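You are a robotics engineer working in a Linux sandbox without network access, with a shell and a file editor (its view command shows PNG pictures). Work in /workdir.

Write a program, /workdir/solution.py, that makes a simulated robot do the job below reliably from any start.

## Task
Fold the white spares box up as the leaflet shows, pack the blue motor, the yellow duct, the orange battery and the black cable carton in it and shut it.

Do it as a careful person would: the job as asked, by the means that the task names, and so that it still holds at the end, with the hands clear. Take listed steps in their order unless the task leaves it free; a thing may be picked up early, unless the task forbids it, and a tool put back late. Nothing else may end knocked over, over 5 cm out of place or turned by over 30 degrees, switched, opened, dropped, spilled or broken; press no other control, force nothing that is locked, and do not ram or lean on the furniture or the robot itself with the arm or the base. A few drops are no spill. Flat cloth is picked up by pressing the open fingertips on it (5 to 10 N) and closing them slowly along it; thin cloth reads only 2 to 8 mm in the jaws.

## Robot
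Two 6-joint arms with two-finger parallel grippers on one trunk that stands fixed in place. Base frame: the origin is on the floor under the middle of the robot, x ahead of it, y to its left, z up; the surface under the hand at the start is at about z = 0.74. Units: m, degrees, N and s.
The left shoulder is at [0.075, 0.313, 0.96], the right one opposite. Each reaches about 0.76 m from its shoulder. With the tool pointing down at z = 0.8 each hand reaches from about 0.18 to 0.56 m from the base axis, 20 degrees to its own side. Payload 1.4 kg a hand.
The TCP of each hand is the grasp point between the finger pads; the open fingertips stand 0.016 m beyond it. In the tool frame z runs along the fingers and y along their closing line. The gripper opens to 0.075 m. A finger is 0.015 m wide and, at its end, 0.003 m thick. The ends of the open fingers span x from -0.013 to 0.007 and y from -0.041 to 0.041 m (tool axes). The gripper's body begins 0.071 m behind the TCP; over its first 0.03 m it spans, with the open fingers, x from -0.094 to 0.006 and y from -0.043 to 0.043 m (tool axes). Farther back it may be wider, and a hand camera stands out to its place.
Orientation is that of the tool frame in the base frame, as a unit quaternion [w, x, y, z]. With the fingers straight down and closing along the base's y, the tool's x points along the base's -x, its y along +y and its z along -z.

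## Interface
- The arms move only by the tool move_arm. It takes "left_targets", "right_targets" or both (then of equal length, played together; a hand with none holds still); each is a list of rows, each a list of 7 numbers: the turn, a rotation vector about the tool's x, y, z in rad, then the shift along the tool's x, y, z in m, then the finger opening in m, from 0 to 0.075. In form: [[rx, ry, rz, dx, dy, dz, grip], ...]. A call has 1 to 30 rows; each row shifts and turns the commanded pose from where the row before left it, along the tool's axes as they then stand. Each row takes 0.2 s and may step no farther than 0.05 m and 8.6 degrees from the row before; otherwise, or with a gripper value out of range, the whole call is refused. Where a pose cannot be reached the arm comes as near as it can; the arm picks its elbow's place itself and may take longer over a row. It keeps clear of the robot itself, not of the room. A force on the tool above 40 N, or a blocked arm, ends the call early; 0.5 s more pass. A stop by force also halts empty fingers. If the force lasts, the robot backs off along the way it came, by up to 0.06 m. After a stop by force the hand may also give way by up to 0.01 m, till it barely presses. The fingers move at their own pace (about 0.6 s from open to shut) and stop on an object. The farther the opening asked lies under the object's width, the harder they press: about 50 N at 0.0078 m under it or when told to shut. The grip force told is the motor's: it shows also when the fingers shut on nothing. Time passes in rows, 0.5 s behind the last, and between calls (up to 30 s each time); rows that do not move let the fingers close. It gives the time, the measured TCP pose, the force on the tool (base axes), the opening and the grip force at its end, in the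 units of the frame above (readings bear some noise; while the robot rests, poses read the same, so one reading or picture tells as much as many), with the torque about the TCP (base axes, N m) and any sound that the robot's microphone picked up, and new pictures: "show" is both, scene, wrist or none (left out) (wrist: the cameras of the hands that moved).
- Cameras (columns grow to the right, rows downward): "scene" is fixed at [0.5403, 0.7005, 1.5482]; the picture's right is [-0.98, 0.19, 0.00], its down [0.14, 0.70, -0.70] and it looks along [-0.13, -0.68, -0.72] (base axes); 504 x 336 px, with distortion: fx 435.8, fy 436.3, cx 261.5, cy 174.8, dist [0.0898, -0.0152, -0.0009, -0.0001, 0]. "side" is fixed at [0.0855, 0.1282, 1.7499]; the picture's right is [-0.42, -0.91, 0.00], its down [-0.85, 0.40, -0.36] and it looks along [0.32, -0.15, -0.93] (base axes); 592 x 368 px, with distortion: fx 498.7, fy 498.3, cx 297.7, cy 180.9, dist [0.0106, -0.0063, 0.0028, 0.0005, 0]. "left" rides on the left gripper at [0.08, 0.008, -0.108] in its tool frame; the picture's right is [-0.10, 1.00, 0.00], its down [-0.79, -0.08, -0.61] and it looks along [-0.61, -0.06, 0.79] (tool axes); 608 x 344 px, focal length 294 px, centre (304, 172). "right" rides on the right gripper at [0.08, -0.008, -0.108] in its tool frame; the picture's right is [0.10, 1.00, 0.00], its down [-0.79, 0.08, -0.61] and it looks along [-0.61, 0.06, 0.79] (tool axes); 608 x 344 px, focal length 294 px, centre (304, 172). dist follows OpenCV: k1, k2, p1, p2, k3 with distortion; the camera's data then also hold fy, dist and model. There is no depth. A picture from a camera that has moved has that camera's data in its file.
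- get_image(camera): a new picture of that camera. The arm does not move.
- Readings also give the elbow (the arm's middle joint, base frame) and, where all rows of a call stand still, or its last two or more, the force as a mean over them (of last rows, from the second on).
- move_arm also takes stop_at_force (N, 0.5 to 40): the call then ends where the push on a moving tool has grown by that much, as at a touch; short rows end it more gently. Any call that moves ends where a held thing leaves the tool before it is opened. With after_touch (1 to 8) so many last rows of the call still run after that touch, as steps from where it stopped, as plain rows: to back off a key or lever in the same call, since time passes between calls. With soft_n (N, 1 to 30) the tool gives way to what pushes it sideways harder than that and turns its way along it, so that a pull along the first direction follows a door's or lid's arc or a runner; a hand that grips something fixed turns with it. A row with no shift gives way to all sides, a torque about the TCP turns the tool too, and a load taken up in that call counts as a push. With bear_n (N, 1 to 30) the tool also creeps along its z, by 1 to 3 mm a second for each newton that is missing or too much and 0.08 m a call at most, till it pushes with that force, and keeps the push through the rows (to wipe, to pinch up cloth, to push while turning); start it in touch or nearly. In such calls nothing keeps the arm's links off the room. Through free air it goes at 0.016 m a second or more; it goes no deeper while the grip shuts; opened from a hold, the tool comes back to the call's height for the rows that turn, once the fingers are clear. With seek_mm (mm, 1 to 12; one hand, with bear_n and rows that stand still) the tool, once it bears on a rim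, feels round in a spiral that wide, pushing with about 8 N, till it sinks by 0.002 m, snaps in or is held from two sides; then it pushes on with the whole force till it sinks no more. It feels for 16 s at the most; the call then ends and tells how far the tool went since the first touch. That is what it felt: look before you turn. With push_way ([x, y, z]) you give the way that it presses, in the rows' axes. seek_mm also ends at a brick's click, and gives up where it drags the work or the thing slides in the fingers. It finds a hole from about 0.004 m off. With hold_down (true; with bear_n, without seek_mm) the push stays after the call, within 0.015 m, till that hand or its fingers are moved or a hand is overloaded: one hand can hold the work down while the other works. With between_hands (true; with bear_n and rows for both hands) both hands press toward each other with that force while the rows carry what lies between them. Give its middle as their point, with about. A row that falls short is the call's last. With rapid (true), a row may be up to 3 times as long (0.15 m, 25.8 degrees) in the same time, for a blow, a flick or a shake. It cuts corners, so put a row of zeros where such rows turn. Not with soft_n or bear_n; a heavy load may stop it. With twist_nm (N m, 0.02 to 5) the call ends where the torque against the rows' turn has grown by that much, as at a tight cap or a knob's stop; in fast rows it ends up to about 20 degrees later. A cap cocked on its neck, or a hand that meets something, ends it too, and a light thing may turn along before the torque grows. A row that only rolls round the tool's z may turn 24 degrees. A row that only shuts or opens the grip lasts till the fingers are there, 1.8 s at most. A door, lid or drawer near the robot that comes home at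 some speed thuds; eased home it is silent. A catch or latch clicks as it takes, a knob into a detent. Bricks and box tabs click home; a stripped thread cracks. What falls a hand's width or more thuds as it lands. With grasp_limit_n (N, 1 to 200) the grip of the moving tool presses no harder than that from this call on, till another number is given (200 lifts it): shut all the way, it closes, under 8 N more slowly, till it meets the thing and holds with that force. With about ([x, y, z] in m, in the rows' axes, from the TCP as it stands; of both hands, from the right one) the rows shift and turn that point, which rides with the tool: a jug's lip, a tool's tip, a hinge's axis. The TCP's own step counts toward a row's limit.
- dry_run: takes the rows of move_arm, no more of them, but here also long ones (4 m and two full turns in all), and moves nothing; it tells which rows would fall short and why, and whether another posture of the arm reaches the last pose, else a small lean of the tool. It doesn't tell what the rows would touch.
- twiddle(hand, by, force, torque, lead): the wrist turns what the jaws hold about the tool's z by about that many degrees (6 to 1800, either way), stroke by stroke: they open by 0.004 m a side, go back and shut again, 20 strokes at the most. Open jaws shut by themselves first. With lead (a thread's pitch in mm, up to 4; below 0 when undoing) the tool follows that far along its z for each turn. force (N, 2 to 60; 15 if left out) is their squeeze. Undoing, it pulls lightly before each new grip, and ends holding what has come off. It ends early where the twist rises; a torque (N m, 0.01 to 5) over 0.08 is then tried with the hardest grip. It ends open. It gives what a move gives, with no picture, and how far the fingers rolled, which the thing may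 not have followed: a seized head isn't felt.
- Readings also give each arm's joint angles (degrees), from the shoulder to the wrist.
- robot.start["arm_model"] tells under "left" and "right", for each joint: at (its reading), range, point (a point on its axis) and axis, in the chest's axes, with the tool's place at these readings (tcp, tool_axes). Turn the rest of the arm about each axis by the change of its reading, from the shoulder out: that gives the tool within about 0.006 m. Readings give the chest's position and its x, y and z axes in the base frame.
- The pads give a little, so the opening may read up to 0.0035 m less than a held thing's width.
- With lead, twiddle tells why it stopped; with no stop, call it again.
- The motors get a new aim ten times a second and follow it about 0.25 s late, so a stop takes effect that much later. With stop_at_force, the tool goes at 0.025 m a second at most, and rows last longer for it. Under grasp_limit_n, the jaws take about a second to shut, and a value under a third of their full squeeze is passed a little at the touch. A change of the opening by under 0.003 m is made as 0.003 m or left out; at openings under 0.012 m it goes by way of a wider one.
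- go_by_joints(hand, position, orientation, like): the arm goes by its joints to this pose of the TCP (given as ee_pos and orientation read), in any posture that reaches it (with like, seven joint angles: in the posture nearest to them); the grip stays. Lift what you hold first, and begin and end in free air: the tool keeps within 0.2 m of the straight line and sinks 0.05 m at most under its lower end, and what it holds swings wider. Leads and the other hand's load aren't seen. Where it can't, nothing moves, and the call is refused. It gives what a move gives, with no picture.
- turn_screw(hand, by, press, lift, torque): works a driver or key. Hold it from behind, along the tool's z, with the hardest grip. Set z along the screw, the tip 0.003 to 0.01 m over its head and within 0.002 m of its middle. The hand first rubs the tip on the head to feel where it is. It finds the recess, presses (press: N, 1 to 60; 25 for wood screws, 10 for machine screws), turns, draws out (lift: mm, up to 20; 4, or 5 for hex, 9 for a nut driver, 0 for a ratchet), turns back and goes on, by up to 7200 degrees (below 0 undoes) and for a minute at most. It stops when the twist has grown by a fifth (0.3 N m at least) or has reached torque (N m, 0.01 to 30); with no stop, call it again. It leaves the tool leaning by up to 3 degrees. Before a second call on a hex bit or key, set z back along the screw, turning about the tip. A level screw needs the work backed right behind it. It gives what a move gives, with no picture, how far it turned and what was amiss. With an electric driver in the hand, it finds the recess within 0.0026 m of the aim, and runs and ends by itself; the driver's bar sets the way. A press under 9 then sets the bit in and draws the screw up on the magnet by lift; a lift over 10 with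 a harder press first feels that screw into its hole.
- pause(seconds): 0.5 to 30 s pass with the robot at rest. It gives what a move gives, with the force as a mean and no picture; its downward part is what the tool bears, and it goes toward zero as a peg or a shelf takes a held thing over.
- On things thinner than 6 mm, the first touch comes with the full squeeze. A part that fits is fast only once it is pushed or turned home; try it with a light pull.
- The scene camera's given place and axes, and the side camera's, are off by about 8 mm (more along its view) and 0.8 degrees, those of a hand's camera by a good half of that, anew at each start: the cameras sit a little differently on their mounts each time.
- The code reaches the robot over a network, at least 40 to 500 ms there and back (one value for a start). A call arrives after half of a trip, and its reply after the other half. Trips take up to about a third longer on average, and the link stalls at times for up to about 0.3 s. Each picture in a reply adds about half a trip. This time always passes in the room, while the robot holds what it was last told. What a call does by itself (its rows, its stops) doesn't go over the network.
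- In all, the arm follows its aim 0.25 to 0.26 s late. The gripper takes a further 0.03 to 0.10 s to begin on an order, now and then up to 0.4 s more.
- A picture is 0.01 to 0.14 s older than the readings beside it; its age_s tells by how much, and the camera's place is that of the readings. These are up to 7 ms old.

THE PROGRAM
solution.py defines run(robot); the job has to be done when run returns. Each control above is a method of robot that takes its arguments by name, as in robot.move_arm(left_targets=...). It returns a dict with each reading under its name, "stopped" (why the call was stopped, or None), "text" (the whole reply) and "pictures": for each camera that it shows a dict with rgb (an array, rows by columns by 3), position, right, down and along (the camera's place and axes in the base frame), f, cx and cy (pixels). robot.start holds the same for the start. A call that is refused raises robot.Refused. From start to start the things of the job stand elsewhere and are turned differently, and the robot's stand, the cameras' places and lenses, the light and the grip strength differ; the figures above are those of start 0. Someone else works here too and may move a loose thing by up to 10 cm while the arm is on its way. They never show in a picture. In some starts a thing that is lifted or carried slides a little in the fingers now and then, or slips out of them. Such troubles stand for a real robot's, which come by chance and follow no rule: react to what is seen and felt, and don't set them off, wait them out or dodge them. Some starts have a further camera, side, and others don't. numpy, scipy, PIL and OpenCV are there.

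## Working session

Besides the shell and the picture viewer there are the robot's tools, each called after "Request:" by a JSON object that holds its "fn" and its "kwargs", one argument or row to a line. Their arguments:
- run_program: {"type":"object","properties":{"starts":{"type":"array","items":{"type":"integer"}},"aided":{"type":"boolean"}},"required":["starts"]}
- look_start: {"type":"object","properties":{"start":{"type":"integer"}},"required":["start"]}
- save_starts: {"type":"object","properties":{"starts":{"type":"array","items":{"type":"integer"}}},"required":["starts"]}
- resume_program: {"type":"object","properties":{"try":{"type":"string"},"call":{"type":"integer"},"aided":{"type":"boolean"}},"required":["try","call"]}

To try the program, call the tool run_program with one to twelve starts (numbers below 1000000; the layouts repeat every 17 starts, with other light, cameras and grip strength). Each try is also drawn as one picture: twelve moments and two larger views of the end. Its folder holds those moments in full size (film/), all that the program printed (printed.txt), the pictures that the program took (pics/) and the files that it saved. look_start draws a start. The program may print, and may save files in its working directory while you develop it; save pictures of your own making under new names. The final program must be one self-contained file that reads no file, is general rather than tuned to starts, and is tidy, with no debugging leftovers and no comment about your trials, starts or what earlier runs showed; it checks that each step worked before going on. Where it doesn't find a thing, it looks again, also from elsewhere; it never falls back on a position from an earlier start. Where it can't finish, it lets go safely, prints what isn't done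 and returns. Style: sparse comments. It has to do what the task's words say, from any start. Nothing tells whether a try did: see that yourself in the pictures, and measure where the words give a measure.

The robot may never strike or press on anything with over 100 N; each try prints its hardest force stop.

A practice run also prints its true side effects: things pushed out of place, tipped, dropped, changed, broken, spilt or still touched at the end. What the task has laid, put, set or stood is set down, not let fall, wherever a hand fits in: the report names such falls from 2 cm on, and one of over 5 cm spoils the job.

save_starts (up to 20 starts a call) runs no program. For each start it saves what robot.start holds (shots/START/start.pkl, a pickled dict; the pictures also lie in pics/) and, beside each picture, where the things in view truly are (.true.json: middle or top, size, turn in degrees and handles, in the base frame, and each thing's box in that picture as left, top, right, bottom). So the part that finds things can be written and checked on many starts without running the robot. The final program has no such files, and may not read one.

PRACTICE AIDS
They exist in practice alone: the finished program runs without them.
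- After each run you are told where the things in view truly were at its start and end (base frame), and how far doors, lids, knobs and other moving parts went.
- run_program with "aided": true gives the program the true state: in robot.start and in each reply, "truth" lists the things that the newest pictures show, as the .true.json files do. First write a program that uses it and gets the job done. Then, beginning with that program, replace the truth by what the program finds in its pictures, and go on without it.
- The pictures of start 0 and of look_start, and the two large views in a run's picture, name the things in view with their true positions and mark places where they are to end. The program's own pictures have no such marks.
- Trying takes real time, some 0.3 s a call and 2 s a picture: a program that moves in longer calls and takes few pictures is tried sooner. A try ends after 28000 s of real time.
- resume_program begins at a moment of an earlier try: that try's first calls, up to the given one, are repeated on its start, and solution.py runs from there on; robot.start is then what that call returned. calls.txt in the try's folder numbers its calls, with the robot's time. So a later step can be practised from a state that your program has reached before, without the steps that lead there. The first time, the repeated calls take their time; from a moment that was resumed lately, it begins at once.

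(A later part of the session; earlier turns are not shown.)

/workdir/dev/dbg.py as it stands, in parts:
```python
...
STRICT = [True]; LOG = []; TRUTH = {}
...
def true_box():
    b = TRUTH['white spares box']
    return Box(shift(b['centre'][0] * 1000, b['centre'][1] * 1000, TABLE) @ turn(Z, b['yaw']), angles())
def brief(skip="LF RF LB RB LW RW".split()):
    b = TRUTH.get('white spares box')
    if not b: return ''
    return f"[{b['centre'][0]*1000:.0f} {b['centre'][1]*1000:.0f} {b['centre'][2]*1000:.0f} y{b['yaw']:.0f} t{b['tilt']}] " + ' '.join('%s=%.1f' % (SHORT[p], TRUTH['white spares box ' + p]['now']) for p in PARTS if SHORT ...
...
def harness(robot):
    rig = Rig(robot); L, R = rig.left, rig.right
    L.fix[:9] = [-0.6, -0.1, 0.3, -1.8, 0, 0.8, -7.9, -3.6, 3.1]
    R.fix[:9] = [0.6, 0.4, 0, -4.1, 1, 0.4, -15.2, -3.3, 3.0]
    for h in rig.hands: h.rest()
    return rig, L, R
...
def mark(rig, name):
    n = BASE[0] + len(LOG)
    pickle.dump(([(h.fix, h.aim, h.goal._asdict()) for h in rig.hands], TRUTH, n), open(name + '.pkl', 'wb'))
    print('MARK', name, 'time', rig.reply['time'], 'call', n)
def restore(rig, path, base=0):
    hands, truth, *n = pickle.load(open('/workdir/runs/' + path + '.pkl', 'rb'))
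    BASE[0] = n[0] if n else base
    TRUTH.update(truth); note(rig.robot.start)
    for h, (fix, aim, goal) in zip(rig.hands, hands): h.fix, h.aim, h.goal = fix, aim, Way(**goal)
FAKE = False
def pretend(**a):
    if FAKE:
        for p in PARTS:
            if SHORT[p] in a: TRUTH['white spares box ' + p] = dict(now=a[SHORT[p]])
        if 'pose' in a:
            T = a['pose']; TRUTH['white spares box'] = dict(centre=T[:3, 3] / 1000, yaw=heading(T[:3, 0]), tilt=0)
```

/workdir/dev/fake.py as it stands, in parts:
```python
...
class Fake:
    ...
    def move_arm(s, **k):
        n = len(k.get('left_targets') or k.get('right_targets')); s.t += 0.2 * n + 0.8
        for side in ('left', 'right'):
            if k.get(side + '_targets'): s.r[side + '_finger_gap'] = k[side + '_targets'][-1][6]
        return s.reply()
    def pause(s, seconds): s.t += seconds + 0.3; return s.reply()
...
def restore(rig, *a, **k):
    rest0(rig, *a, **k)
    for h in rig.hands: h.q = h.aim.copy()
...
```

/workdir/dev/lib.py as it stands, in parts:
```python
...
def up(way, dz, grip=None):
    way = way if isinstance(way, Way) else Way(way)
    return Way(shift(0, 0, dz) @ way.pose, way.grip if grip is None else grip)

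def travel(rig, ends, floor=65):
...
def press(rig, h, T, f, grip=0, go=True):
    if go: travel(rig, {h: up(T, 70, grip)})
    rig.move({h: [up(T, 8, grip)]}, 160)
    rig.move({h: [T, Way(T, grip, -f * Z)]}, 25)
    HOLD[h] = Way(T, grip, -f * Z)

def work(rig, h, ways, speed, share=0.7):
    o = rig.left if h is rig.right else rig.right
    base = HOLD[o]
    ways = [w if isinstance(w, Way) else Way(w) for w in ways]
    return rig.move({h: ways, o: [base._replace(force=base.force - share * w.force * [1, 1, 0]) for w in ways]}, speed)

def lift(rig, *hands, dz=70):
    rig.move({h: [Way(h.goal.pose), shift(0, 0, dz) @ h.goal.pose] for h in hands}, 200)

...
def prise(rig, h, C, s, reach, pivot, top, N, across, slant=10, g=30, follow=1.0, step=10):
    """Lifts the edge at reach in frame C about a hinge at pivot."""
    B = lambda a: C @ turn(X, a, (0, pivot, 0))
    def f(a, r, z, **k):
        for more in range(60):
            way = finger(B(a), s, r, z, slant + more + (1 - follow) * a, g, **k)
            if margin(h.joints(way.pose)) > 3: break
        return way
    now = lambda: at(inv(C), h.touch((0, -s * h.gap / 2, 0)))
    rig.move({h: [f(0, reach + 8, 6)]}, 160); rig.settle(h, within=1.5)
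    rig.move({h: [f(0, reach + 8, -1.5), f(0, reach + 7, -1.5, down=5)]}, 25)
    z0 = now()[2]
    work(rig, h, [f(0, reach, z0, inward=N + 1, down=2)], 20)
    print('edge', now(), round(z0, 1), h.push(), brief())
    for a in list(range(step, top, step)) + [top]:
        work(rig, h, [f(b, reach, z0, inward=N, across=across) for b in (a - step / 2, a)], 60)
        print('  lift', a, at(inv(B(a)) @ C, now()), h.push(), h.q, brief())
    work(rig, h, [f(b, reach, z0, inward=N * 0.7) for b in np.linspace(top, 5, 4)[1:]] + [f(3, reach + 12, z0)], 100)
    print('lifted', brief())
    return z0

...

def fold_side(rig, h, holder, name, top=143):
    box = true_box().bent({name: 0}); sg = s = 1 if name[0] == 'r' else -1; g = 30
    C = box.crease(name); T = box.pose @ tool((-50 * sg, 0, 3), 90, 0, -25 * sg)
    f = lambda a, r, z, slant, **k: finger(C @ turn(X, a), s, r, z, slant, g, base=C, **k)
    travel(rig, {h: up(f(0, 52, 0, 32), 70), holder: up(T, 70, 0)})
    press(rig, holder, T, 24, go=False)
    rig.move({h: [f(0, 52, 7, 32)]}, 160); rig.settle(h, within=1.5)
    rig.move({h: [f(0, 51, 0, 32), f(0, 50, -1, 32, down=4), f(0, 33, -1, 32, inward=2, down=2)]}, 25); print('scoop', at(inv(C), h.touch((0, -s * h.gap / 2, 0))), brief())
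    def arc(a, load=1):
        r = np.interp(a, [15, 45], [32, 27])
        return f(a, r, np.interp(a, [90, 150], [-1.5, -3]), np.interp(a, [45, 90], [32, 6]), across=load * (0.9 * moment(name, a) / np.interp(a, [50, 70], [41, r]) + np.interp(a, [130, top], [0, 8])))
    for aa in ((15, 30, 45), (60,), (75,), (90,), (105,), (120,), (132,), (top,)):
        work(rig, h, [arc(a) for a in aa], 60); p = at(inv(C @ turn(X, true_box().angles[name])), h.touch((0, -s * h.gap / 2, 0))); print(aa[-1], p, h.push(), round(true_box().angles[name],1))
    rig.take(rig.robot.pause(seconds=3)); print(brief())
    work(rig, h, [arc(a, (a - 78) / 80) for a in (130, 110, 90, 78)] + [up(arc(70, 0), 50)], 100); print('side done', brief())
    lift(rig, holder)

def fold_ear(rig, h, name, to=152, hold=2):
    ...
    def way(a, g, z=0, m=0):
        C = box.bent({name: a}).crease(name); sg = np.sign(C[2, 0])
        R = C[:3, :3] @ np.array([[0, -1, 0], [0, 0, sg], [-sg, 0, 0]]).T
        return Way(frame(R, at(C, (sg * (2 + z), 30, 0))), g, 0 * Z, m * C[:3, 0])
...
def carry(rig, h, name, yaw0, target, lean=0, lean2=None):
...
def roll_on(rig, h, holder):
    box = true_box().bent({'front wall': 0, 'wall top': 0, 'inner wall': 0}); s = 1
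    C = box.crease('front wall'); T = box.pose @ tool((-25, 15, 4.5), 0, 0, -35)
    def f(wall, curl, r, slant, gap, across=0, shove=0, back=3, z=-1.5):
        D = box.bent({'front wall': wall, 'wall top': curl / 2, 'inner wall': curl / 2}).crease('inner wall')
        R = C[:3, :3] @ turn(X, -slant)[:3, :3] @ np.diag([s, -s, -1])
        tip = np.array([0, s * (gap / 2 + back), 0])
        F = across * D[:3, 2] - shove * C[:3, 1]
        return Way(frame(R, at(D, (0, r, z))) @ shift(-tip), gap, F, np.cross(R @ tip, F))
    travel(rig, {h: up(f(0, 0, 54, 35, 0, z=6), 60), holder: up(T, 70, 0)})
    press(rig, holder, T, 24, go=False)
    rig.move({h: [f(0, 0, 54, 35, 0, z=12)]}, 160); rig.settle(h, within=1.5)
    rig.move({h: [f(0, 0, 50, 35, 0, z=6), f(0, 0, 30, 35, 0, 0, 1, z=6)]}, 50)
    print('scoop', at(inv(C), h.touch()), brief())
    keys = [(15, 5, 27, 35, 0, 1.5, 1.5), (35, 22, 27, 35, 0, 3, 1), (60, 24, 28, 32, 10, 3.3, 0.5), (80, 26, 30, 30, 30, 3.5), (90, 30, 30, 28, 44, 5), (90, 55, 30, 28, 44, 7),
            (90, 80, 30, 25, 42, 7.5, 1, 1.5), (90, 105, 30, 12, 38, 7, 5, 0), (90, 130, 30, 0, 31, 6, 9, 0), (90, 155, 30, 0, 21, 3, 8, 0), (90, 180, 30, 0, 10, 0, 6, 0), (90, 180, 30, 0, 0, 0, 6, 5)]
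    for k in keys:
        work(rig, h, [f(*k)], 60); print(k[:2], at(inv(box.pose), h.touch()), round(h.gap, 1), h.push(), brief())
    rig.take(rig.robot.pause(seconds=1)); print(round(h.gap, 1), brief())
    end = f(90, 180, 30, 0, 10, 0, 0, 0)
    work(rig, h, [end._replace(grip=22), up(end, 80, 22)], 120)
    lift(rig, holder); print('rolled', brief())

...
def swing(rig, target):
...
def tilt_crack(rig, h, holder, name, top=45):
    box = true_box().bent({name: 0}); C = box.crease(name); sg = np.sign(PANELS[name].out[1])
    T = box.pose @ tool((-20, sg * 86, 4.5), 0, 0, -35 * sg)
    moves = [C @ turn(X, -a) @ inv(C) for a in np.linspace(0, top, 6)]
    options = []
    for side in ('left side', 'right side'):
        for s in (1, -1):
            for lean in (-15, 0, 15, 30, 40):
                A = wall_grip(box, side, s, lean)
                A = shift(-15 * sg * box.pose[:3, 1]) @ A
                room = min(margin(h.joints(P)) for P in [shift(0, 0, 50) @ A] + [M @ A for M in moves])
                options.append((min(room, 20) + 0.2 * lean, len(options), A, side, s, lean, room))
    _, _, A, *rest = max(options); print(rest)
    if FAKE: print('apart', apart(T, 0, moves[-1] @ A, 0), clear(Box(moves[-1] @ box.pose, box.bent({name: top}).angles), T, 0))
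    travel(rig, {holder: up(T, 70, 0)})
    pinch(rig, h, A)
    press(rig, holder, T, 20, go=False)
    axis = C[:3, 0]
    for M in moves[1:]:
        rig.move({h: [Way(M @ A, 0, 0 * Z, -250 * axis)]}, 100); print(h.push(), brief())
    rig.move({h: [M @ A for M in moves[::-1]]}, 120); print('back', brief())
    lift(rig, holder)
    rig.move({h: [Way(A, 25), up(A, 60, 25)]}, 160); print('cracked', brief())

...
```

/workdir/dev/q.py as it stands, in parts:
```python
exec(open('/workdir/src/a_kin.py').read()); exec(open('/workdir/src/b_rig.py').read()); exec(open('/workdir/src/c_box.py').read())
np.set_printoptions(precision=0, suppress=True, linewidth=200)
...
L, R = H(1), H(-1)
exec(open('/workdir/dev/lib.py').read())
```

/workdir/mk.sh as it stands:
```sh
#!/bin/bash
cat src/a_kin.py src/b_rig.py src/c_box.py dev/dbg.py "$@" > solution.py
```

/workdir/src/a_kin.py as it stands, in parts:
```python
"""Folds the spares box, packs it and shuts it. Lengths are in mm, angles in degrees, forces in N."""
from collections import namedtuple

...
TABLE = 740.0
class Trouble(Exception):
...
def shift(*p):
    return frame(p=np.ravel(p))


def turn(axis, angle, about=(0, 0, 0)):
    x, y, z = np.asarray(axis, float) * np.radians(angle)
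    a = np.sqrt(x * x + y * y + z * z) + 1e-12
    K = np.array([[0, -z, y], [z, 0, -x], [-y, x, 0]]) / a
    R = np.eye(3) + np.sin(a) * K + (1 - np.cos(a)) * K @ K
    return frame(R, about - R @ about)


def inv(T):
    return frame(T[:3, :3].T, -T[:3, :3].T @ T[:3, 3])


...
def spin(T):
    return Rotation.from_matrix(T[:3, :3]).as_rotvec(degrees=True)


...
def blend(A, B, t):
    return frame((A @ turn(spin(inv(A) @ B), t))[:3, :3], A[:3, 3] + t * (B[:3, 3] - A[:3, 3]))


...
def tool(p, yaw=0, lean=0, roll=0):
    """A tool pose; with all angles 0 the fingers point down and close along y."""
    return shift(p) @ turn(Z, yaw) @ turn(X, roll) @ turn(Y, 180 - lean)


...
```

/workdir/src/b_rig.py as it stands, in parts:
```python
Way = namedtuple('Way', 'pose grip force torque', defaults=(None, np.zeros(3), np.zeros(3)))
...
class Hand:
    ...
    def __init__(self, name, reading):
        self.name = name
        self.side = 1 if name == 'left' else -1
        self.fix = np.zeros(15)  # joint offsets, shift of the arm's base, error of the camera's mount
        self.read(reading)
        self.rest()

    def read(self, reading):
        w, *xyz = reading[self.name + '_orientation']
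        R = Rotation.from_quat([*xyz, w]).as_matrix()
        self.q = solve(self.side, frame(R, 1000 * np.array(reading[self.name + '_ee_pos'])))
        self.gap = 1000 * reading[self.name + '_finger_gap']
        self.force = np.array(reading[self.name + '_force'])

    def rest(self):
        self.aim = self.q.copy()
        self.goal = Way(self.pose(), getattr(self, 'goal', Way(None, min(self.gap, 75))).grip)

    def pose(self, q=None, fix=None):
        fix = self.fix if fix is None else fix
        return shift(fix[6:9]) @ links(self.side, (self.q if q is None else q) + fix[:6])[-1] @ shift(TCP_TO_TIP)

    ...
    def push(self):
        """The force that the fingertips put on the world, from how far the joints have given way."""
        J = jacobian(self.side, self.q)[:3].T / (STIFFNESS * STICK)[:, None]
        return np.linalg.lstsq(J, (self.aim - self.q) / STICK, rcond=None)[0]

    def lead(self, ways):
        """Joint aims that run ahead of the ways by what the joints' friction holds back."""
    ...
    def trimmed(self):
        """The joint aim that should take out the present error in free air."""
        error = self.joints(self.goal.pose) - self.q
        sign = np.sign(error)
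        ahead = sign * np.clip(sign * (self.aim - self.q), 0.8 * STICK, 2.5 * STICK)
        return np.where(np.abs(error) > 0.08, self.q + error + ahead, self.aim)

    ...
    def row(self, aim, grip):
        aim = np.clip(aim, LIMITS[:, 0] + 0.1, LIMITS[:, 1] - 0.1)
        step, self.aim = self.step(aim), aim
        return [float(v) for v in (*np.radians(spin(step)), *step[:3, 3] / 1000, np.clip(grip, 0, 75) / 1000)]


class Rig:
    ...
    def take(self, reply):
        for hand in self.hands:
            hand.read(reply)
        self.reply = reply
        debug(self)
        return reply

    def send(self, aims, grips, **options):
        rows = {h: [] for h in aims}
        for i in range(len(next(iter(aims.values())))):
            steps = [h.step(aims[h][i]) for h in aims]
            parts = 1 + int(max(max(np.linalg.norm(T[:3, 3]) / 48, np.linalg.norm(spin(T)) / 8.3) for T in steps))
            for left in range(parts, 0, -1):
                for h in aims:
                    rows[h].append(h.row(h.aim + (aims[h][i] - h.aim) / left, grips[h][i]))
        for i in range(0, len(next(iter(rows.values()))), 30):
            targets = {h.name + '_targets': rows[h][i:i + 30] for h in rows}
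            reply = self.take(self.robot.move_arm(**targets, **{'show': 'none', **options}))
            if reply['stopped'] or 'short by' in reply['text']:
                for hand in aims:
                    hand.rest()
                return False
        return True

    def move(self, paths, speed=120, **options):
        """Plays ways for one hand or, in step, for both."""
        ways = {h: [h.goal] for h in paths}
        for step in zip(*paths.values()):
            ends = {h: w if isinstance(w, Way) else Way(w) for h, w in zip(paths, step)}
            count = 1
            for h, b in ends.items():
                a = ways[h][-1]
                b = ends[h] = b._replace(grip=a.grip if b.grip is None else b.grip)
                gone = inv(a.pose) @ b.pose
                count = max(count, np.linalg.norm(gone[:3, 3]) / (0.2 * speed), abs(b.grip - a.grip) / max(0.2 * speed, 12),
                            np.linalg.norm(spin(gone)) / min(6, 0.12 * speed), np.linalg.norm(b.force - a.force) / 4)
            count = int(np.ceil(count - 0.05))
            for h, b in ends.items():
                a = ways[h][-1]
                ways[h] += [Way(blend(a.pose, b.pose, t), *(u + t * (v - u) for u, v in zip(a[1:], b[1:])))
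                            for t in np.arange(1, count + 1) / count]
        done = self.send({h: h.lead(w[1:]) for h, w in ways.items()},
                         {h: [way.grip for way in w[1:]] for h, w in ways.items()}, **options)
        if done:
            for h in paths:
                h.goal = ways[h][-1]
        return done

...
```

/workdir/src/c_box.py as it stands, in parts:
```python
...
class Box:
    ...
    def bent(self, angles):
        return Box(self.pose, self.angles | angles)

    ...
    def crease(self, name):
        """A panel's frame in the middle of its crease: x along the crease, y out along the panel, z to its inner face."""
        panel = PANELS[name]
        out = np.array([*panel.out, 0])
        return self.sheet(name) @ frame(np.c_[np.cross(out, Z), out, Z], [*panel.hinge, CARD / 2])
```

```bash
cd /workdir && python - <<'EOF'
s=open('/workdir/dev/lib.py').read()
s=s.replace("def fold_side(rig, h, holder, name, top=143):","def fold_side(rig, h, holder, name, top=156):")
s=s.replace("np.interp(a, [130, top], [0, 8])","np.interp(a, [130, 143, 156], [0, 7, 10])").replace("(132,), (top,)):","(132,), (143,), (150,), (top,)):")
s=s.replace("    rig.take(rig.robot.pause(seconds=3)); print(brief())\n    work(rig, h, [arc(a, (a - 78) / 80) for a in (130, 110, 90, 78)] + [up(arc(70, 0), 50)], 100); print('side done', brief())",
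"    for k in range(2): rig.take(rig.robot.pause(seconds=1.5)); print(brief(()))\n    work(rig, h, [arc(a, (a - 82) / 80) for a in (130, 110, 92, 82)] + [up(arc(74, 0), 50)], 100); print('side done', brief(()))")
s=s.replace("""    for M in moves[1:]:
        rig.move({h: [Way(M @ A, 0, 0 * Z, -250 * axis)]}, 100); print(h.push(), brief())
    rig.move({h: [M @ A for M in moves[::-1]]}, 120); print('back', brief())
    lift(rig, holder)
""","""    rig.move({h: [Way(M @ A, 0, 0 * Z, -250 * axis) for M in moves[1:]]}, 100); print(h.push(), brief())
    rig.move({h: [moves[-2] @ A, moves[-3] @ A]}, 120)
    rig.move({holder: [Way(T), shift(0, 0, 60) @ T @ shift(0, 0, -40)]}, 200)
    rig.move({h: [M @ A for M in moves[-4::-1]]}, 120); print('back', brief())
""")
s=s.replace("""        D = box.bent({'front wall': wall, 'wall top': curl / 2, 'inner wall': curl / 2}).crease('inner wall')""","""        top = np.interp(curl, [0, 26, 103], [0, 13, 90])
        D = box.bent({'front wall': wall, 'wall top': top, 'inner wall': curl - top}).crease('inner wall')""")
s=s.replace("keys = [(15, 5, 27, 35, 0, 1.5, 1.5), (35, 22, 27, 35, 0, 3, 1), (60, 24, 28, 32, 10, 3.3, 0.5), (80, 26, 30, 30, 30, 3.5), (90, 30, 30, 28, 44, 5),","keys = [(20, 5, 27, 35, 0, 1.5, 1.5), (40, 15, 27, 35, 0, 2.5, 1), (65, 15, 28, 32, 10, 2.8, 0.5), (85, 15, 30, 30, 30, 3), (92, 30, 30, 28, 44, 5),")
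s=s.replace("h.push(), brief())\n    rig.take(rig.robot.pause(seconds=1)); print(round(h.gap, 1), brief())","h.push(), brief(('LB','RB')))\n    rig.take(rig.robot.pause(seconds=1)); print(round(h.gap, 1), brief())")
open('/workdir/dev/lib.py','w').write(s)
EOF
cat > dev/e4.py <<'EOF'
def main(robot):
    rig,L,R=harness(robot); restore(rig,'022_start13/a',29)
    fold_side(rig,L,R,'left side'); pretend(LS=90,LF=-18,LB=-18)
    fold_side(rig,R,L,'right side'); pretend(RS=90,RF=-18,RB=-18); mark(rig,'b')
    for h,o,sg,w in ((R,L,1,'right'),(L,R,-1,'left')):
        box=true_box()
        travel(rig,{h:up(box.pose@tool((110*sg,0,0),90),110)})
        press(rig,o,box.pose@tool((-65*sg,0,3),90,0,-20*sg),18)
        fold_ear(rig,h,w+' front ear'); fold_ear(rig,h,w+' back ear')
        lift(rig,o)
    pretend(RF=85,RB=85,LF=85,LB=80)
    mark(rig,'c')
    travel(rig,{R:tool((380,-200,830),0)})
    carry(rig,L,'yellow duct',0,shift(320,340,TABLE))
    carry(rig,R,'orange battery',81,shift(330,-255,TABLE)@turn(Z,0))
    swing(rig,shift(375,-10,TABLE))
    mark(rig,'e')
    tilt_crack(rig,L,R,'front wall')
    mark(rig,'e2')
    roll_on(rig,R,L)
    mark(rig,'f')
EOF
./mk.sh dev/clear.py dev/lib.py dev/e4.py; python dev/fake.py
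```

```text
 fake ok, time 272
WARN plate right ['main', 'fold_ear']
```

```bash
cd /workdir && sed -i "s/pretend(RS=90,RF=-18,RB=-18); mark(rig,'b')/pretend(RS=90,RF=-18,RB=-18); mark(rig,'b')\n    swing(rig,shift(392,10,TABLE)@turn(Z,-90))/" dev/e4.py && ./mk.sh dev/clear.py dev/lib.py dev/e4.py; V=1 python dev/fake.py | grep -i "warn\|ear gap\|fake\|side'" | cut -c1-100
```

```text
11 51.52648382644804 right ['right side', 1, 30]
ear gap 0.0 22 152 [392 10 740 y-90 t0] LS=90.0 RS=90.0 FW=1.0
ear gap 0.0 -18 150 [392 10 740 y-90 t0] LS=90.0 RS=90.0 FW=1.0
ear gap 0.0 24 152 [392 10 740 y-90 t0] LS=90.0 RS=90.0 FW=1.0
ear gap 0.0 -18 148 [392 10 740 y-90 t0] LS=90.0 RS=90.0 FW=1.0
11 41.97279037429473 right ['right side', 1, 40]
['left side', 1, 40, np.float64(25.30665853057897)]
 fake ok, time 284
```

Request:
{"fn": "resume_program", "kwargs": {
  "try": "022_start13",
  "call": 29,
  "aided": true
}}

```text
start 13: the program crashed; ended at 52 s after 7 calls; force stops 1, the hardest at 40 N; side effects: kit box is still touched; picture: runs/034_start13/film.png
truly, at the start (base frame, m): white spares box middle [0.365, 0.034, 0.741], turned -98.0 degrees; blue motor middle [0.445, 0.357, 0.754], turned -2.0 degrees; white spares box inside top [0.367, 0.034, 0.743], turned -98.0 degrees; yellow duct middle [0.388, 0.245, 0.753], turned -75.0 degrees; orange battery middle [0.396, -0.182, 0.75], turned -99.0 degrees; black cable carton middle [0.605, -0.148, 0.749], turned 174.0 degrees; white spares box right side middle [0.347, -0.087, 0.741], turned to 0.0 degrees (shut 90.0, open 0.0); white spares box right front ear middle [0.267, -0.075, 0.741], turned to -0.0 degrees (shut 90.0, open 0.0); white spares box left front ear middle [0.302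, 0.166, 0.741], turned to -0.0 degrees (shut 90.0, open 0.0); white spares box left side middle [0.383, 0.155, 0.741], turned to 0.0 degrees (shut 90.0, open 0.0); white spares box right back ear middle [0.426, -0.098, 0.741], turned to 0.0 degrees (shut 90.0, open 0.0); white spares box front wall middle [0.286, 0.045, 0.741], turned to -0.0 degrees (shut 90.0, open 0.0); white spares box left back ear middle [0.461, 0.143, 0.741], turned to 0.0 degrees (shut 90.0, open 0.0); white spares box wall top middle [0.263, 0.049, 0.741], turned to -0.0 degrees (shut 90.0, open 0.0); white spares box inner wall middle [0.239, 0.052, 0.741], turned to -0.0 degrees (shut 90.0, open 0.0); white spares box back wall middle [0.444, 0.022, 0.741], turned to -0.0 degrees (shut 90.0, open 0.0)
truly, at the end (base frame, m): white spares box middle [0.365, 0.034, 0.741], turned -98.0 degrees; blue motor middle [0.445, 0.357, 0.754], turned -2.0 degrees; white spares box inside top [0.367, 0.034, 0.743], turned -98.0 degrees; yellow duct middle [0.388, 0.245, 0.753], turned -75.0 degrees; orange battery middle [0.396, -0.182, 0.75], turned -99.0 degrees; black cable carton middle [0.605, -0.148, 0.749], turned 174.0 degrees; white spares box left side middle [0.383, 0.155, 0.745], turned to 10.2 degrees (shut 90.0, open 0.0); white spares box right side middle [0.347, -0.087, 0.745], turned to 8.7 degrees (shut 90.0, open 0.0); white spares box left back ear middle [0.461, 0.143, 0.745], turned to 0.5 degrees (shut 90.0, open 0.0); white spares box left front ear middle [0.302, 0.166, 0.745], turned to 0.3 degrees (shut 90.0, open 0.0); white spares box front wall middle [0.286, 0.045, 0.742], turned to 1.0 degrees (shut 90.0, open 0.0); white spares box right front ear middle [0.267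, -0.075, 0.745], turned to 1.2 degrees (shut 90.0, open 0.0); white spares box back wall middle [0.444, 0.022, 0.742], turned to 0.0 degrees (shut 90.0, open 0.0); white spares box right back ear middle [0.426, -0.098, 0.745], turned to 0.6 degrees (shut 90.0, open 0.0); white spares box wall top middle [0.262, 0.049, 0.742], turned to -0.0 degrees (shut 90.0, open 0.0); white spares box inner wall middle [0.239, 0.052, 0.743], turned to -0.0 degrees (shut 90.0, open 0.0)
truly, parts that move: white spares box right side turns from 90 (shut) to 0 (open) degrees: 0 at the start, 0 to 8.7 on the way, 8.7 at the end; white spares box right front ear turns from 90 (shut) to 0 (open) degrees: -0 at the start, -0 to 1.2 on the way, 1.2 at the end; white spares box left front ear turns from 90 (shut) to 0 (open) degrees: -0 at the start, -0 to 0.3 on the way, 0.3 at the end; white spares box left side turns from 90 (shut) to 0 (open) degrees: 0 at the start, 0 to 10.2 on the way, 10.2 at the end; white spares box right back ear turns from 90 (shut) to 0 (open) degrees: 0 at the start, 0 to 0.6 on the way, 0.6 at the end; white spares box front wall turns from 90 (shut) to 0 (open) degrees: -0 at the start, -0 to 1 on the way, 1 at the end; white spares box left back ear turns from 90 (shut) to 0 (open) degrees: 0 at the start, 0 to 0.5 on the way, 0.5 at the end; white spares box wall top turns from 90 (shut) to 0 (open) degrees: -0 at the start, -0 to -0 on the way, -0 at the end
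  ! stopped stopped in row 7 (left hand): the force on the tool passed its limit at 40 N (the readings are from after the stop); the commanded pose is now the mea
Traceback (most recent call last):
  File "solution.py", line 355, in run
    main(robot)
    ~~~~^^^^^^^
  File "solution.py", line 657, in main
    fold_side(rig,L,R,'left side'); pretend(LS=90,LF=-18,LB=-18)
    ~~~~~~~~~^^^^^^^^^^^^^^^^^^^^^
  File "solution.py", line 499, in fold_side
    rig.move({h: [f(0, 51, 0, 32), f(0, 50, -1, 32, down=4), f(0, 33, -1, 32, inward=2, down=2)]}, 25); print('scoop', at(inv(C), h.touch((0, -s * h.gap / 2, 0))), brief())
    ~~~~~~~~^^^^^^^^^^^^^^^^^^^^^^^^^^^^^^^^^^^^^^^^^^^^^^^^^^^^^^^^^^^^^^^^^^^^^^^^^^^^^^^^^^^^^^^^^^
  File "solution.py", line 260, in move
    done = self.send({h: h.lead(w[1:]) for h, w in ways.items()},
  File "solution.py", line 236, in send
    reply = self.take(self.robot.move_arm(**targets, **{'show': 'none', **options}))
  File "solution.py", line 223, in take
    debug(self)
    ~~~~~^^^^^^
  File "solution.py", line 341, in debug
    if (r['stopped'] or 'short by' in r['text']) and STRICT[0]: raise Trouble('stopped')
                                                                ^^^^^^^^^^^^^^^^^^^^^^^^
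<run_path>.Trouble: stopped
```

```bash
cd /workdir && grep -v "^\[-\?[ 0-9.-]*\] \[" $(ls -d runs/* | tail -1)/printed.txt | head -50 | cut -c1-150
```

```text
  ! stopped stopped in row 7 (left hand): the force on the tool passed its limit at 40 N (the readings are from after the stop); the commanded pose is
Traceback (most recent call last):
  File "solution.py", line 355, in run
    main(robot)
    ~~~~^^^^^^^
  File "solution.py", line 657, in main
    fold_side(rig,L,R,'left side'); pretend(LS=90,LF=-18,LB=-18)
    ~~~~~~~~~^^^^^^^^^^^^^^^^^^^^^
  File "solution.py", line 499, in fold_side
    rig.move({h: [f(0, 51, 0, 32), f(0, 50, -1, 32, down=4), f(0, 33, -1, 32, inward=2, down=2)]}, 25); print('scoop', at(inv(C), h.touch((0, -s * h.g
    ~~~~~~~~^^^^^^^^^^^^^^^^^^^^^^^^^^^^^^^^^^^^^^^^^^^^^^^^^^^^^^^^^^^^^^^^^^^^^^^^^^^^^^^^^^^^^^^^^^
  File "solution.py", line 260, in move
    done = self.send({h: h.lead(w[1:]) for h, w in ways.items()},
  File "solution.py", line 236, in send
    reply = self.take(self.robot.move_arm(**targets, **{'show': 'none', **options}))
  File "solution.py", line 223, in take
    debug(self)
    ~~~~~^^^^^^
  File "solution.py", line 341, in debug
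    if (r['stopped'] or 'short by' in r['text']) and STRICT[0]: raise Trouble('stopped')
                                                                ^^^^^^^^^^^^^^^^^^^^^^^^
<run_path>.Trouble: stopped
```

```bash
cd /workdir && cat > /tmp/t.py <<'EOF'
import pickle,numpy as np
np.set_printoptions(precision=1,suppress=True)
log=pickle.load(open('/workdir/runs/030_start13/log.pkl','rb'))
for i in range(21,27): print(i,log[i]['left'][2],log[i]['left'][0],log[i]['right'][2])
EOF
python /tmp/t.py; grep -h "stopped in row" runs/*/printed.txt | cut -c1-400 | sort | uniq | tail -3; sed -i 's/print(.  ! stopped., r\[.stopped.\]\[:150\])/print("  ! stopped", r["stopped"][:60], r["stopped"][130:330])/' dev/dbg.py
```

```text
21 [ 0.   0.9 26.9] [28.3 58.1 79.  46.  54.7 -1.5] [1.3 0.6 0.2]
22 [-0.6  0.2 27.4] [28.3 58.1 79.  46.  54.7 -1.5] [-0.1  0.3 -1.1]
23 [ 1.6 -0.1  0.7] [28.2 57.8 78.9 47.9 51.7 -0.6] [ 1.4 -0.9  0.5]
24 [-1.2  0.6  0.9] [28.3 57.9 78.8 46.8 53.4 -1. ] [-1.7 -0.3 -1.9]
25 [ 0.5 -0.1 -0.3] [28.4 57.9 78.8 46.7 53.4 -0.9] [-1.4 -1.6 -2. ]
26 [1.3 0.4 0. ] [28.5 57.8 78.9 46.4 53.3 -0.8] [-0.3 -0.4 -3.3]
  ! stopped stopped in row 3 (right hand): the force on the tool passed its limit at 40 N (the readings are from after the stop); the commanded pose is now the measured one
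  ! stopped stopped in row 7 (left hand): the force on the tool passed its limit at 40 N (the readings are from after the stop); the commanded pose is now the mea
  ! stopped stopped in row 7 (right hand): the force on the tool passed its limit at 40 N (the readings are from after the stop); the commanded pose is now the me
```

```bash
cd /workdir && python - <<'EOF'
s=open('/workdir/src/b_rig.py').read()
a=s.index("    def send(self"); b=s.index("    def move(self")
s=s[:a]+'''    def send(self, steps, jolts=0):
        """Plays steps of {hand: (joint aim, grip)}. A stop drops both hands' aims; after a jolt they are taken up again."""
        while steps:
            moving = list(steps[0])
            rows, sent = {h: [] for h in moving}, [{h: (h.aim, h.grip) for h in self.hands}]
            while steps and len(sent) <= 30 and list(steps[0]) == moving:
                gone = [h.step(steps[0][h][0]) for h in moving]
                parts = 1 + int(max(max(np.linalg.norm(T[:3, 3]) / 48, np.linalg.norm(spin(T)) / 8.3) for T in gone))
                step = steps.pop(0) if parts == 1 else {h: (h.aim + (q - h.aim) / parts, g) for h, (q, g) in steps[0].items()}
                for h in moving:
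                    rows[h].append(h.row(*step[h]))
                sent.append(sent[-1] | step)
            reply = self.take(self.robot.move_arm(**{h.name + '_targets': rows[h] for h in moving}, show='none'))
            if reply['stopped'] or 'short by' in reply['text']:
                row = re.search(r'row (\\d+)', reply['stopped'] or '')
                if not (row and jolts):
                    for hand in self.hands if reply['stopped'] else moving:
                        hand.rest()
                    raise Trouble(reply['stopped'] or 'the arm fell short')
                jolts -= 1
                for hand in self.hands:
                    hand.aim = hand.q
                row = int(row[1])
                steps = [{h: (h.q + t * (q - h.q), g) for h, (q, g) in sent[row - 1].items()}
                         for t in np.linspace(0, 1, 11)[1:]] + sent[row:] + steps

'''+s[b:]
a=s.index("    def move(self")
s=s[:a]+'''    def move(self, paths, speed=120):
        """Plays ways for one hand or, in step, for both."""
        ways = {h: [h.goal] for h in paths}
        for step in zip(*paths.values()):
            ends = {h: w if isinstance(w, Way) else Way(w) for h, w in zip(paths, step)}
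            count = 1
            for h, b in ends.items():
                a = ways[h][-1]
                b = ends[h] = b._replace(grip=a.grip if b.grip is None else b.grip)
                gone = inv(a.pose) @ b.pose
                far = np.linalg.norm(gone[:3, 3]) + 2.5 * np.linalg.norm(b.force - a.force)
                count = max(count, far / (0.2 * speed), abs(b.grip - a.grip) / max(0.2 * speed, 12),
                            np.linalg.norm(spin(gone)) / min(6, 0.12 * speed))
            count = int(np.ceil(count - 0.05))
            for h, b in ends.items():
                a = ways[h][-1]
                ways[h] += [Way(blend(a.pose, b.pose, t), *(u + t * (v - u) for u, v in zip(a[1:], b[1:])))
                            for t in np.arange(1, count + 1) / count]
        aims = [zip(h.lead(w[1:]), [way.grip for way in w[1:]]) for h, w in ways.items()]
        pressing = any(way.force.any() for w in ways.values() for way in w)
        self.send([dict(zip(paths, step)) for step in zip(*aims)], jolts=3 if pressing else 0)
        for h in paths:
            h.goal = ways[h][-1]

    def settle(self, *hands, within=1.0):
        for _ in range(4):
            off = [h for h in hands if np.linalg.norm((h.pose() - h.goal.pose)[:3, 3]) > within]
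            if not off:
                return
            self.send([{h: (h.trimmed(), h.grip) for h in off}])
'''
s=s.replace("""        self.read(reading)
        self.rest()
""","""        self.read(reading)
        self.grip = min(self.gap, 75)
        self.rest()
""").replace("Way(self.pose(), getattr(self, 'goal', Way(None, min(self.gap, 75))).grip)","Way(self.pose(), self.grip)")
s=s.replace("        step, self.aim = self.step(aim), aim\n","        step, self.aim, self.grip = self.step(aim), aim, grip\n")
open('/workdir/src/b_rig.py','w').write(s)
s=open('/workdir/src/a_kin.py').read()
s=s.replace("from collections","import re\nfrom collections")
open('/workdir/src/a_kin.py','w').write(s)
s=open('/workdir/dev/dbg.py').read()
s=s.replace("    if (r['stopped'] or 'short by' in r['text']) and STRICT[0]: raise Trouble('stopped')\n","").replace("h.fix, h.aim, h.goal = fix, aim, Way(**goal)","h.fix, h.aim, h.goal, h.grip = fix, aim, Way(**goal), goal['grip']")
open('/workdir/dev/dbg.py','w').write(s)
s=open('/workdir/dev/lib.py').read()
s=s.replace("    rig.move({h: [T, Way(T, grip, -f * Z)]}, 25)\n","    rig.move({h: [T, Way(T, grip, -5 * Z)]}, 22); rig.move({h: [Way(T, grip, -f * Z)]}, 80)\n")
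open('/workdir/dev/lib.py','w').write(s)
EOF
./mk.sh dev/clear.py dev/lib.py dev/e4.py; python dev/fake.py
```

```text
 fake ok, time 287
```

Request:
{"fn": "resume_program", "kwargs": {
  "try": "022_start13",
  "call": 29,
  "aided": true
}}

```text
start 13: the program crashed; ended at 373 s after 182 calls; force stops 0; side effects: kit box is still touched; kit box front is still touched; kit box inner is still touched; picture: runs/035_start13/film.png
truly, at the start (base frame, m): white spares box middle [0.365, 0.034, 0.741], turned -98.0 degrees; blue motor middle [0.445, 0.357, 0.754], turned -2.0 degrees; white spares box inside top [0.367, 0.034, 0.743], turned -98.0 degrees; yellow duct middle [0.388, 0.245, 0.753], turned -75.0 degrees; orange battery middle [0.396, -0.182, 0.75], turned -99.0 degrees; black cable carton middle [0.605, -0.148, 0.749], turned 174.0 degrees; white spares box right side middle [0.347, -0.087, 0.741], turned to 0.0 degrees (shut 90.0, open 0.0); white spares box right front ear middle [0.267, -0.075, 0.741], turned to -0.0 degrees (shut 90.0, open 0.0); white spares box left front ear middle [0.302, 0.166, 0.741], turned to -0.0 degrees (shut 90.0, open 0.0); white spares box left side middle [0.383, 0.155, 0.741], turned to 0.0 degrees (shut 90.0, open 0.0); white spares box right back ear middle [0.426, -0.098, 0.741], turned to 0.0 degrees (shut 90.0, open 0.0); white spares box front wall middle [0.286, 0.045, 0.741], turned to -0.0 degrees (shut 90.0, open 0.0); white spares box left back ear middle [0.461, 0.143, 0.741], turned to 0.0 degrees (shut 90.0, open 0.0); white spares box wall top middle [0.263, 0.049, 0.741], turned to -0.0 degrees (shut 90.0, open 0.0); white spares box inner wall middle [0.239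, 0.052, 0.741], turned to -0.0 degrees (shut 90.0, open 0.0); white spares box back wall middle [0.444, 0.022, 0.741], turned to -0.0 degrees (shut 90.0, open 0.0)
truly, at the end (base frame, m): white spares box middle [0.359, -0.023, 0.742], turned -1.0 degrees; blue motor middle [0.445, 0.357, 0.754], turned -2.0 degrees; white spares box inside top [0.359, -0.022, 0.743], turned -1.0 degrees; yellow duct middle [0.321, 0.34, 0.753], turned -75.0 degrees; orange battery middle [0.328, -0.254, 0.75], turned 179.0 degrees; black cable carton middle [0.605, -0.148, 0.749], turned 174.0 degrees; white spares box wall top middle [0.358, -0.078, 0.783], turned to 96.5 degrees (shut 90.0, open 0.0); white spares box inner wall middle [0.358, -0.065, 0.765], turned to 53.2 degrees (shut 90.0, open 0.0); white spares box front wall middle [0.358, -0.082, 0.763], turned to 90.7 degrees (shut 90.0, open 0.0); white spares box back wall middle [0.361, 0.056, 0.741], turned to 0.5 degrees (shut 90.0, open 0.0); white spares box left back ear middle [0.282, 0.037, 0.762], turned to 83.8 degrees (shut 90.0, open 0.0); white spares box left front ear middle [0.282, -0.076, 0.763], turned to 92.5 degrees (shut 90.0, open 0.0); white spares box right front ear middle [0.434, -0.079, 0.763], turned to 92.5 degrees (shut 90.0, open 0.0); white spares box left side middle [0.258, -0.021, 0.763], turned to 90.3 degrees (shut 90.0, open 0.0); white spares box right back ear middle [0.438, 0.033, 0.762], turned to 84.4 degrees (shut 90.0, open 0.0); white spares box right side middle [0.46, -0.025, 0.763], turned to 90.3 degrees (shut 90.0, open 0.0)
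truly, parts that move: white spares box right side turns from 90 (shut) to 0 (open) degrees: 0 at the start, 0 to 159.4 on the way, 90.3 at the end; white spares box right front ear turns from 90 (shut) to 0 (open) degrees: -0 at the start, -74.3 to 153.1 on the way, 92.5 at the end; white spares box left front ear turns from 90 (shut) to 0 (open) degrees: -0 at the start, -73.7 to 151.7 on the way, 92.5 at the end; white spares box left side turns from 90 (shut) to 0 (open) degrees: 0 at the start, 0 to 159.2 on the way, 90.3 at the end; white spares box right back ear turns from 90 (shut) to 0 (open) degrees: 0 at the start, -74.3 to 150.5 on the way, 84.4 at the end; white spares box front wall turns from 90 (shut) to 0 (open) degrees: -0 at the start, -0.1 to 90.7 on the way, 90.7 at the end; white spares box left back ear turns from 90 (shut) to 0 (open) degrees: 0 at the start, -73.7 to 149.1 on the way, 83.8 at the end; white spares box wall top turns from 90 (shut) to 0 (open) degrees: -0 at the start, -0 to 98.5 on the way, 96.5 at the end
=6.4 IW=5.3 LW=1.2 RW=1.2
(85, 15) [ -3.  -71.3  69.2] 29.6 [-0.3  2.3 -1.4] [373 -12 741 y-1 t0] LS=88.9 RS=88.9 LF=89.5 RF=89.4 FW=88.7 WT=6.3 IW=5.1 LW=1.2 RW=1.2
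(92, 30) [ -1.9 -63.   63.8] 43.8 [-0.1  5.  -5.9] [373 -12 741 y-1 t0] LS=88.9 RS=88.9 LF=90.2 RF=90.2 FW=90.7 WT=19.5 IW=12.6 LW=1.2 RW=1.2
(90, 55) [ -2.1 -49.9  52.2] 44.2 [ 0.   3.2 -7. ] [373 -12 741 y-1 t0] LS=88.9 RS=88.3 LF=90.2 RF=90.2 FW=90.7 WT=45.9 IW=12.9 LW=1.2 RW=1.2
(90, 80) [ -1.6 -42.2  34. ] 41.2 [-0.5  0.3 -5.7] [373 -12 741 y-1 t0] LS=88.9 RS=88.6 LF=90.1 RF=90.0 FW=90.6 WT=80.5 IW=11.8 LW=1.2 RW=1.2
(90, 105) [ -2.  -40.6  28.8] 38.3 [-0.3  2.1 -7.1] [373 -12 741 y-1 t0] LS=89.9 RS=89.9 LF=90.0 RF=90.0 FW=90.6 WT=96.3 IW=12.7 LW=1.2 RW=1.2
(90, 130) [ -2.9 -43.1  24.8] 31.4 [-0.   4.2 -5.8] [373 -12 741 y-1 t0] LS=90.0 RS=90.0 LF=90.0 RF=90.0 FW=90.6 WT=98.5 IW=28.8 LW=1.2 RW=1.2
  ! stopped stopped in row 2 (right hand): the held thing left the tool; 
  ! stopped stopped in row 11 (right hand): the held thing left the tool 
  ! stopped stopped in row 11 (right hand): the held thing left the tool 
  ! stopped stopped in row 11 (right hand): the held thing left the tool 
Traceback (most recent call last):
  File "solution.py", line 364, in run
    main(robot)
    ~~~~^^^^^^^
  File "solution.py", line 684, in main
    roll_on(rig,R,L)
    ~~~~~~~^^^^^^^^^
  File "solution.py", line 587, in roll_on
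    work(rig, h, [f(*k)], 60); print(k[:2], at(inv(box.pose), h.touch()), round(h.gap, 1), h.push(), brief(('LB','RB')))
    ~~~~^^^^^^^^^^^^^^^^^^^^^
  File "solution.py", line 460, in work
    return rig.move({h: ways, o: [base._replace(force=base.force - share * w.force * [1, 1, 0]) for w in ways]}, speed)
           ~~~~~~~~^^^^^^^^^^^^^^^^^^^^^^^^^^^^^^^^^^^^^^^^^^^^^^^^^^^^^^^^^^^^^^^^^^^^^^^^^^^^^^^^^^^^^^^^^^^^^^^^^^^^
  File "solution.py", line 274, in move
    self.send([dict(zip(paths, step)) for step in zip(*aims)], jolts=3 if pressing else 0)
    ~~~~~~~~~^^^^^^^^^^^^^^^^^^^^^^^^^^^^^^^^^^^^^^^^^^^^^^^^^^^^^^^^^^^^^^^^^^^^^^^^^^^^^
  File "solution.py", line 246, in send
    raise Trouble(reply['stopped'] or 'the arm fell short')
<run_path>.Trouble: stopped in row 11 (right hand): the held thing left the tool; the commanded pose is now the measured one
```

```bash
cd /workdir && grep -v "^\[-\?[ 0-9.-]*\] \[" $(ls -d runs/* | tail -1)/printed.txt | head -50 | cut -c1-150
```

```text
scoop [ 3.7 36.4  2.8] [365 34 741 y-98 t0] LS=10.7 RS=8.7 FW=1.0
45 [ 2.5 36.3 -1.7] [-1.8 -5.9 -1.8] 34.5
60 [ 2.9 35.1 -2.3] [-1.2 -5.4 -0.7] 49.1
75 [ 3.1 31.  -0.7] [-0.8 -4.   0.5] 83.0
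90 [ 2.9 31.  -1.3] [-1.  -3.6 -2.2] 107.1
105 [ 3.3 31.2 -1.8] [-1.1 -3.6 -3.4] 118.5
120 [ 3.1 31.6 -2.3] [-0.7 -3.3 -4. ] 133.9
132 [ 2.8 31.6 -2.2] [-0.8 -4.3 -6.6] 135.7
143 [ 2.6 31.2 -2.6] [ -1.2  -7.7 -12.5] 142.2
150 [ 2.5 31.1 -2.7] [ -1.1  -7.7 -14.5] 144.8
156 [ 2.3 31.  -3. ] [ -0.9  -7.4 -17.1] 147.5
[365 34 741 y-98 t0] LS=158.3 RS=8.7 LF=-69.1 RF=1.2 LB=-69.1 LW=1.4 RW=1.5
[365 34 741 y-98 t0] LS=159.2 RS=8.7 LF=-73.7 RF=1.2 LB=-73.7 LW=1.4 RW=1.5
side done [365 34 741 y-98 t0] LS=91.7 RS=8.7 LF=-37.7 RF=1.2 LB=-37.7 LW=1.4 RW=1.5
scoop [-3.2 38.3  0.1] [365 34 741 y-98 t0] LS=91.6 RS=11.3
45 [-3.3 34.5 -5.9] [-0.1  5.3 -0.1] 35.1
60 [-2.8 31.  -3.4] [-0.1  5.  -1.5] 62.2
75 [-2.6 29.2 -1.8] [-0.1  4.2 -0.8] 87.8
90 [-1.8 29.6 -0.9] [ 0.   3.3 -1.1] 108.9
105 [-1.8 29.8 -0.8] [ 0.   3.2 -1.1] 120.3
120 [-1.8 30.  -0.7] [-0.1  2.9 -1.6] 131.5
132 [-1.5 30.6 -1.2] [ 0.1  4.1 -5.1] 135.6
143 [-1.  30.9 -1.5] [  1.    7.9 -11.9] 141.0
150 [-0.9 30.5 -1.3] [  1.1   7.8 -13.9] 145.0
156 [-0.9 30.8 -1.4] [  1.1   7.4 -16. ] 148.2
[365 34 741 y-98 t0] LS=91.6 RS=159.0 LF=-37.7 RF=-72.5 LB=-37.7 RB=-72.5 LW=1.4 RW=1.5
[365 34 741 y-98 t0] LS=91.6 RS=159.4 LF=-37.7 RF=-74.3 LB=-37.7 RB=-74.3 LW=1.4 RW=1.5
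side done [365 34 741 y-98 t0] LS=91.6 RS=92.0 LF=-37.7 RF=-38.7 LB=-37.7 RB=-38.7 LW=1.4 RW=1.5
MARK b time 104.7 call 75
11 53.49679346998356 right ['right side', 1, 30]
gap 2.2
swung [394 10 742 y-90 t0] LS=91.4 RS=91.3
ear gap 2.0 23.4 152 [395 9 741 y-89 t0] LS=91.4 RS=91.3
ear done [395 9 741 y-89 t0] LS=91.4 RS=91.2
ear gap 2.0 -38.6 150 [395 9 741 y-89 t0] LS=91.4 RS=91.1
ear done [393 7 741 y-90 t0] LS=91.4 RS=92.2
ear gap 2.0 24.5 152 [396 9 741 y-92 t0] LS=91.2 RS=92.2
ear done [393 10 741 y-90 t0] LS=91.0 RS=90.7
ear gap 2.0 -37.5 148 [393 10 741 y-90 t0] LS=90.7 RS=90.0
ear done [393 10 741 y-90 t0] LS=91.5 RS=90.0
MARK c time 245.7 call 135
yellow duct gap 49.0
placed [0.321, 0.34, 0.753] -75.0
orange battery gap 19.0
placed [0.328, -0.254, 0.75] 179.0
11 42.10937140724707 right ['right side', 1, 40]
gap 2.2
swung [376 -10 742 y0 t0] LS=91.5 RS=88.9
MARK e time 309.1 call 174
['left side', 1, 40, np.float64(24.099824681864405)]
```

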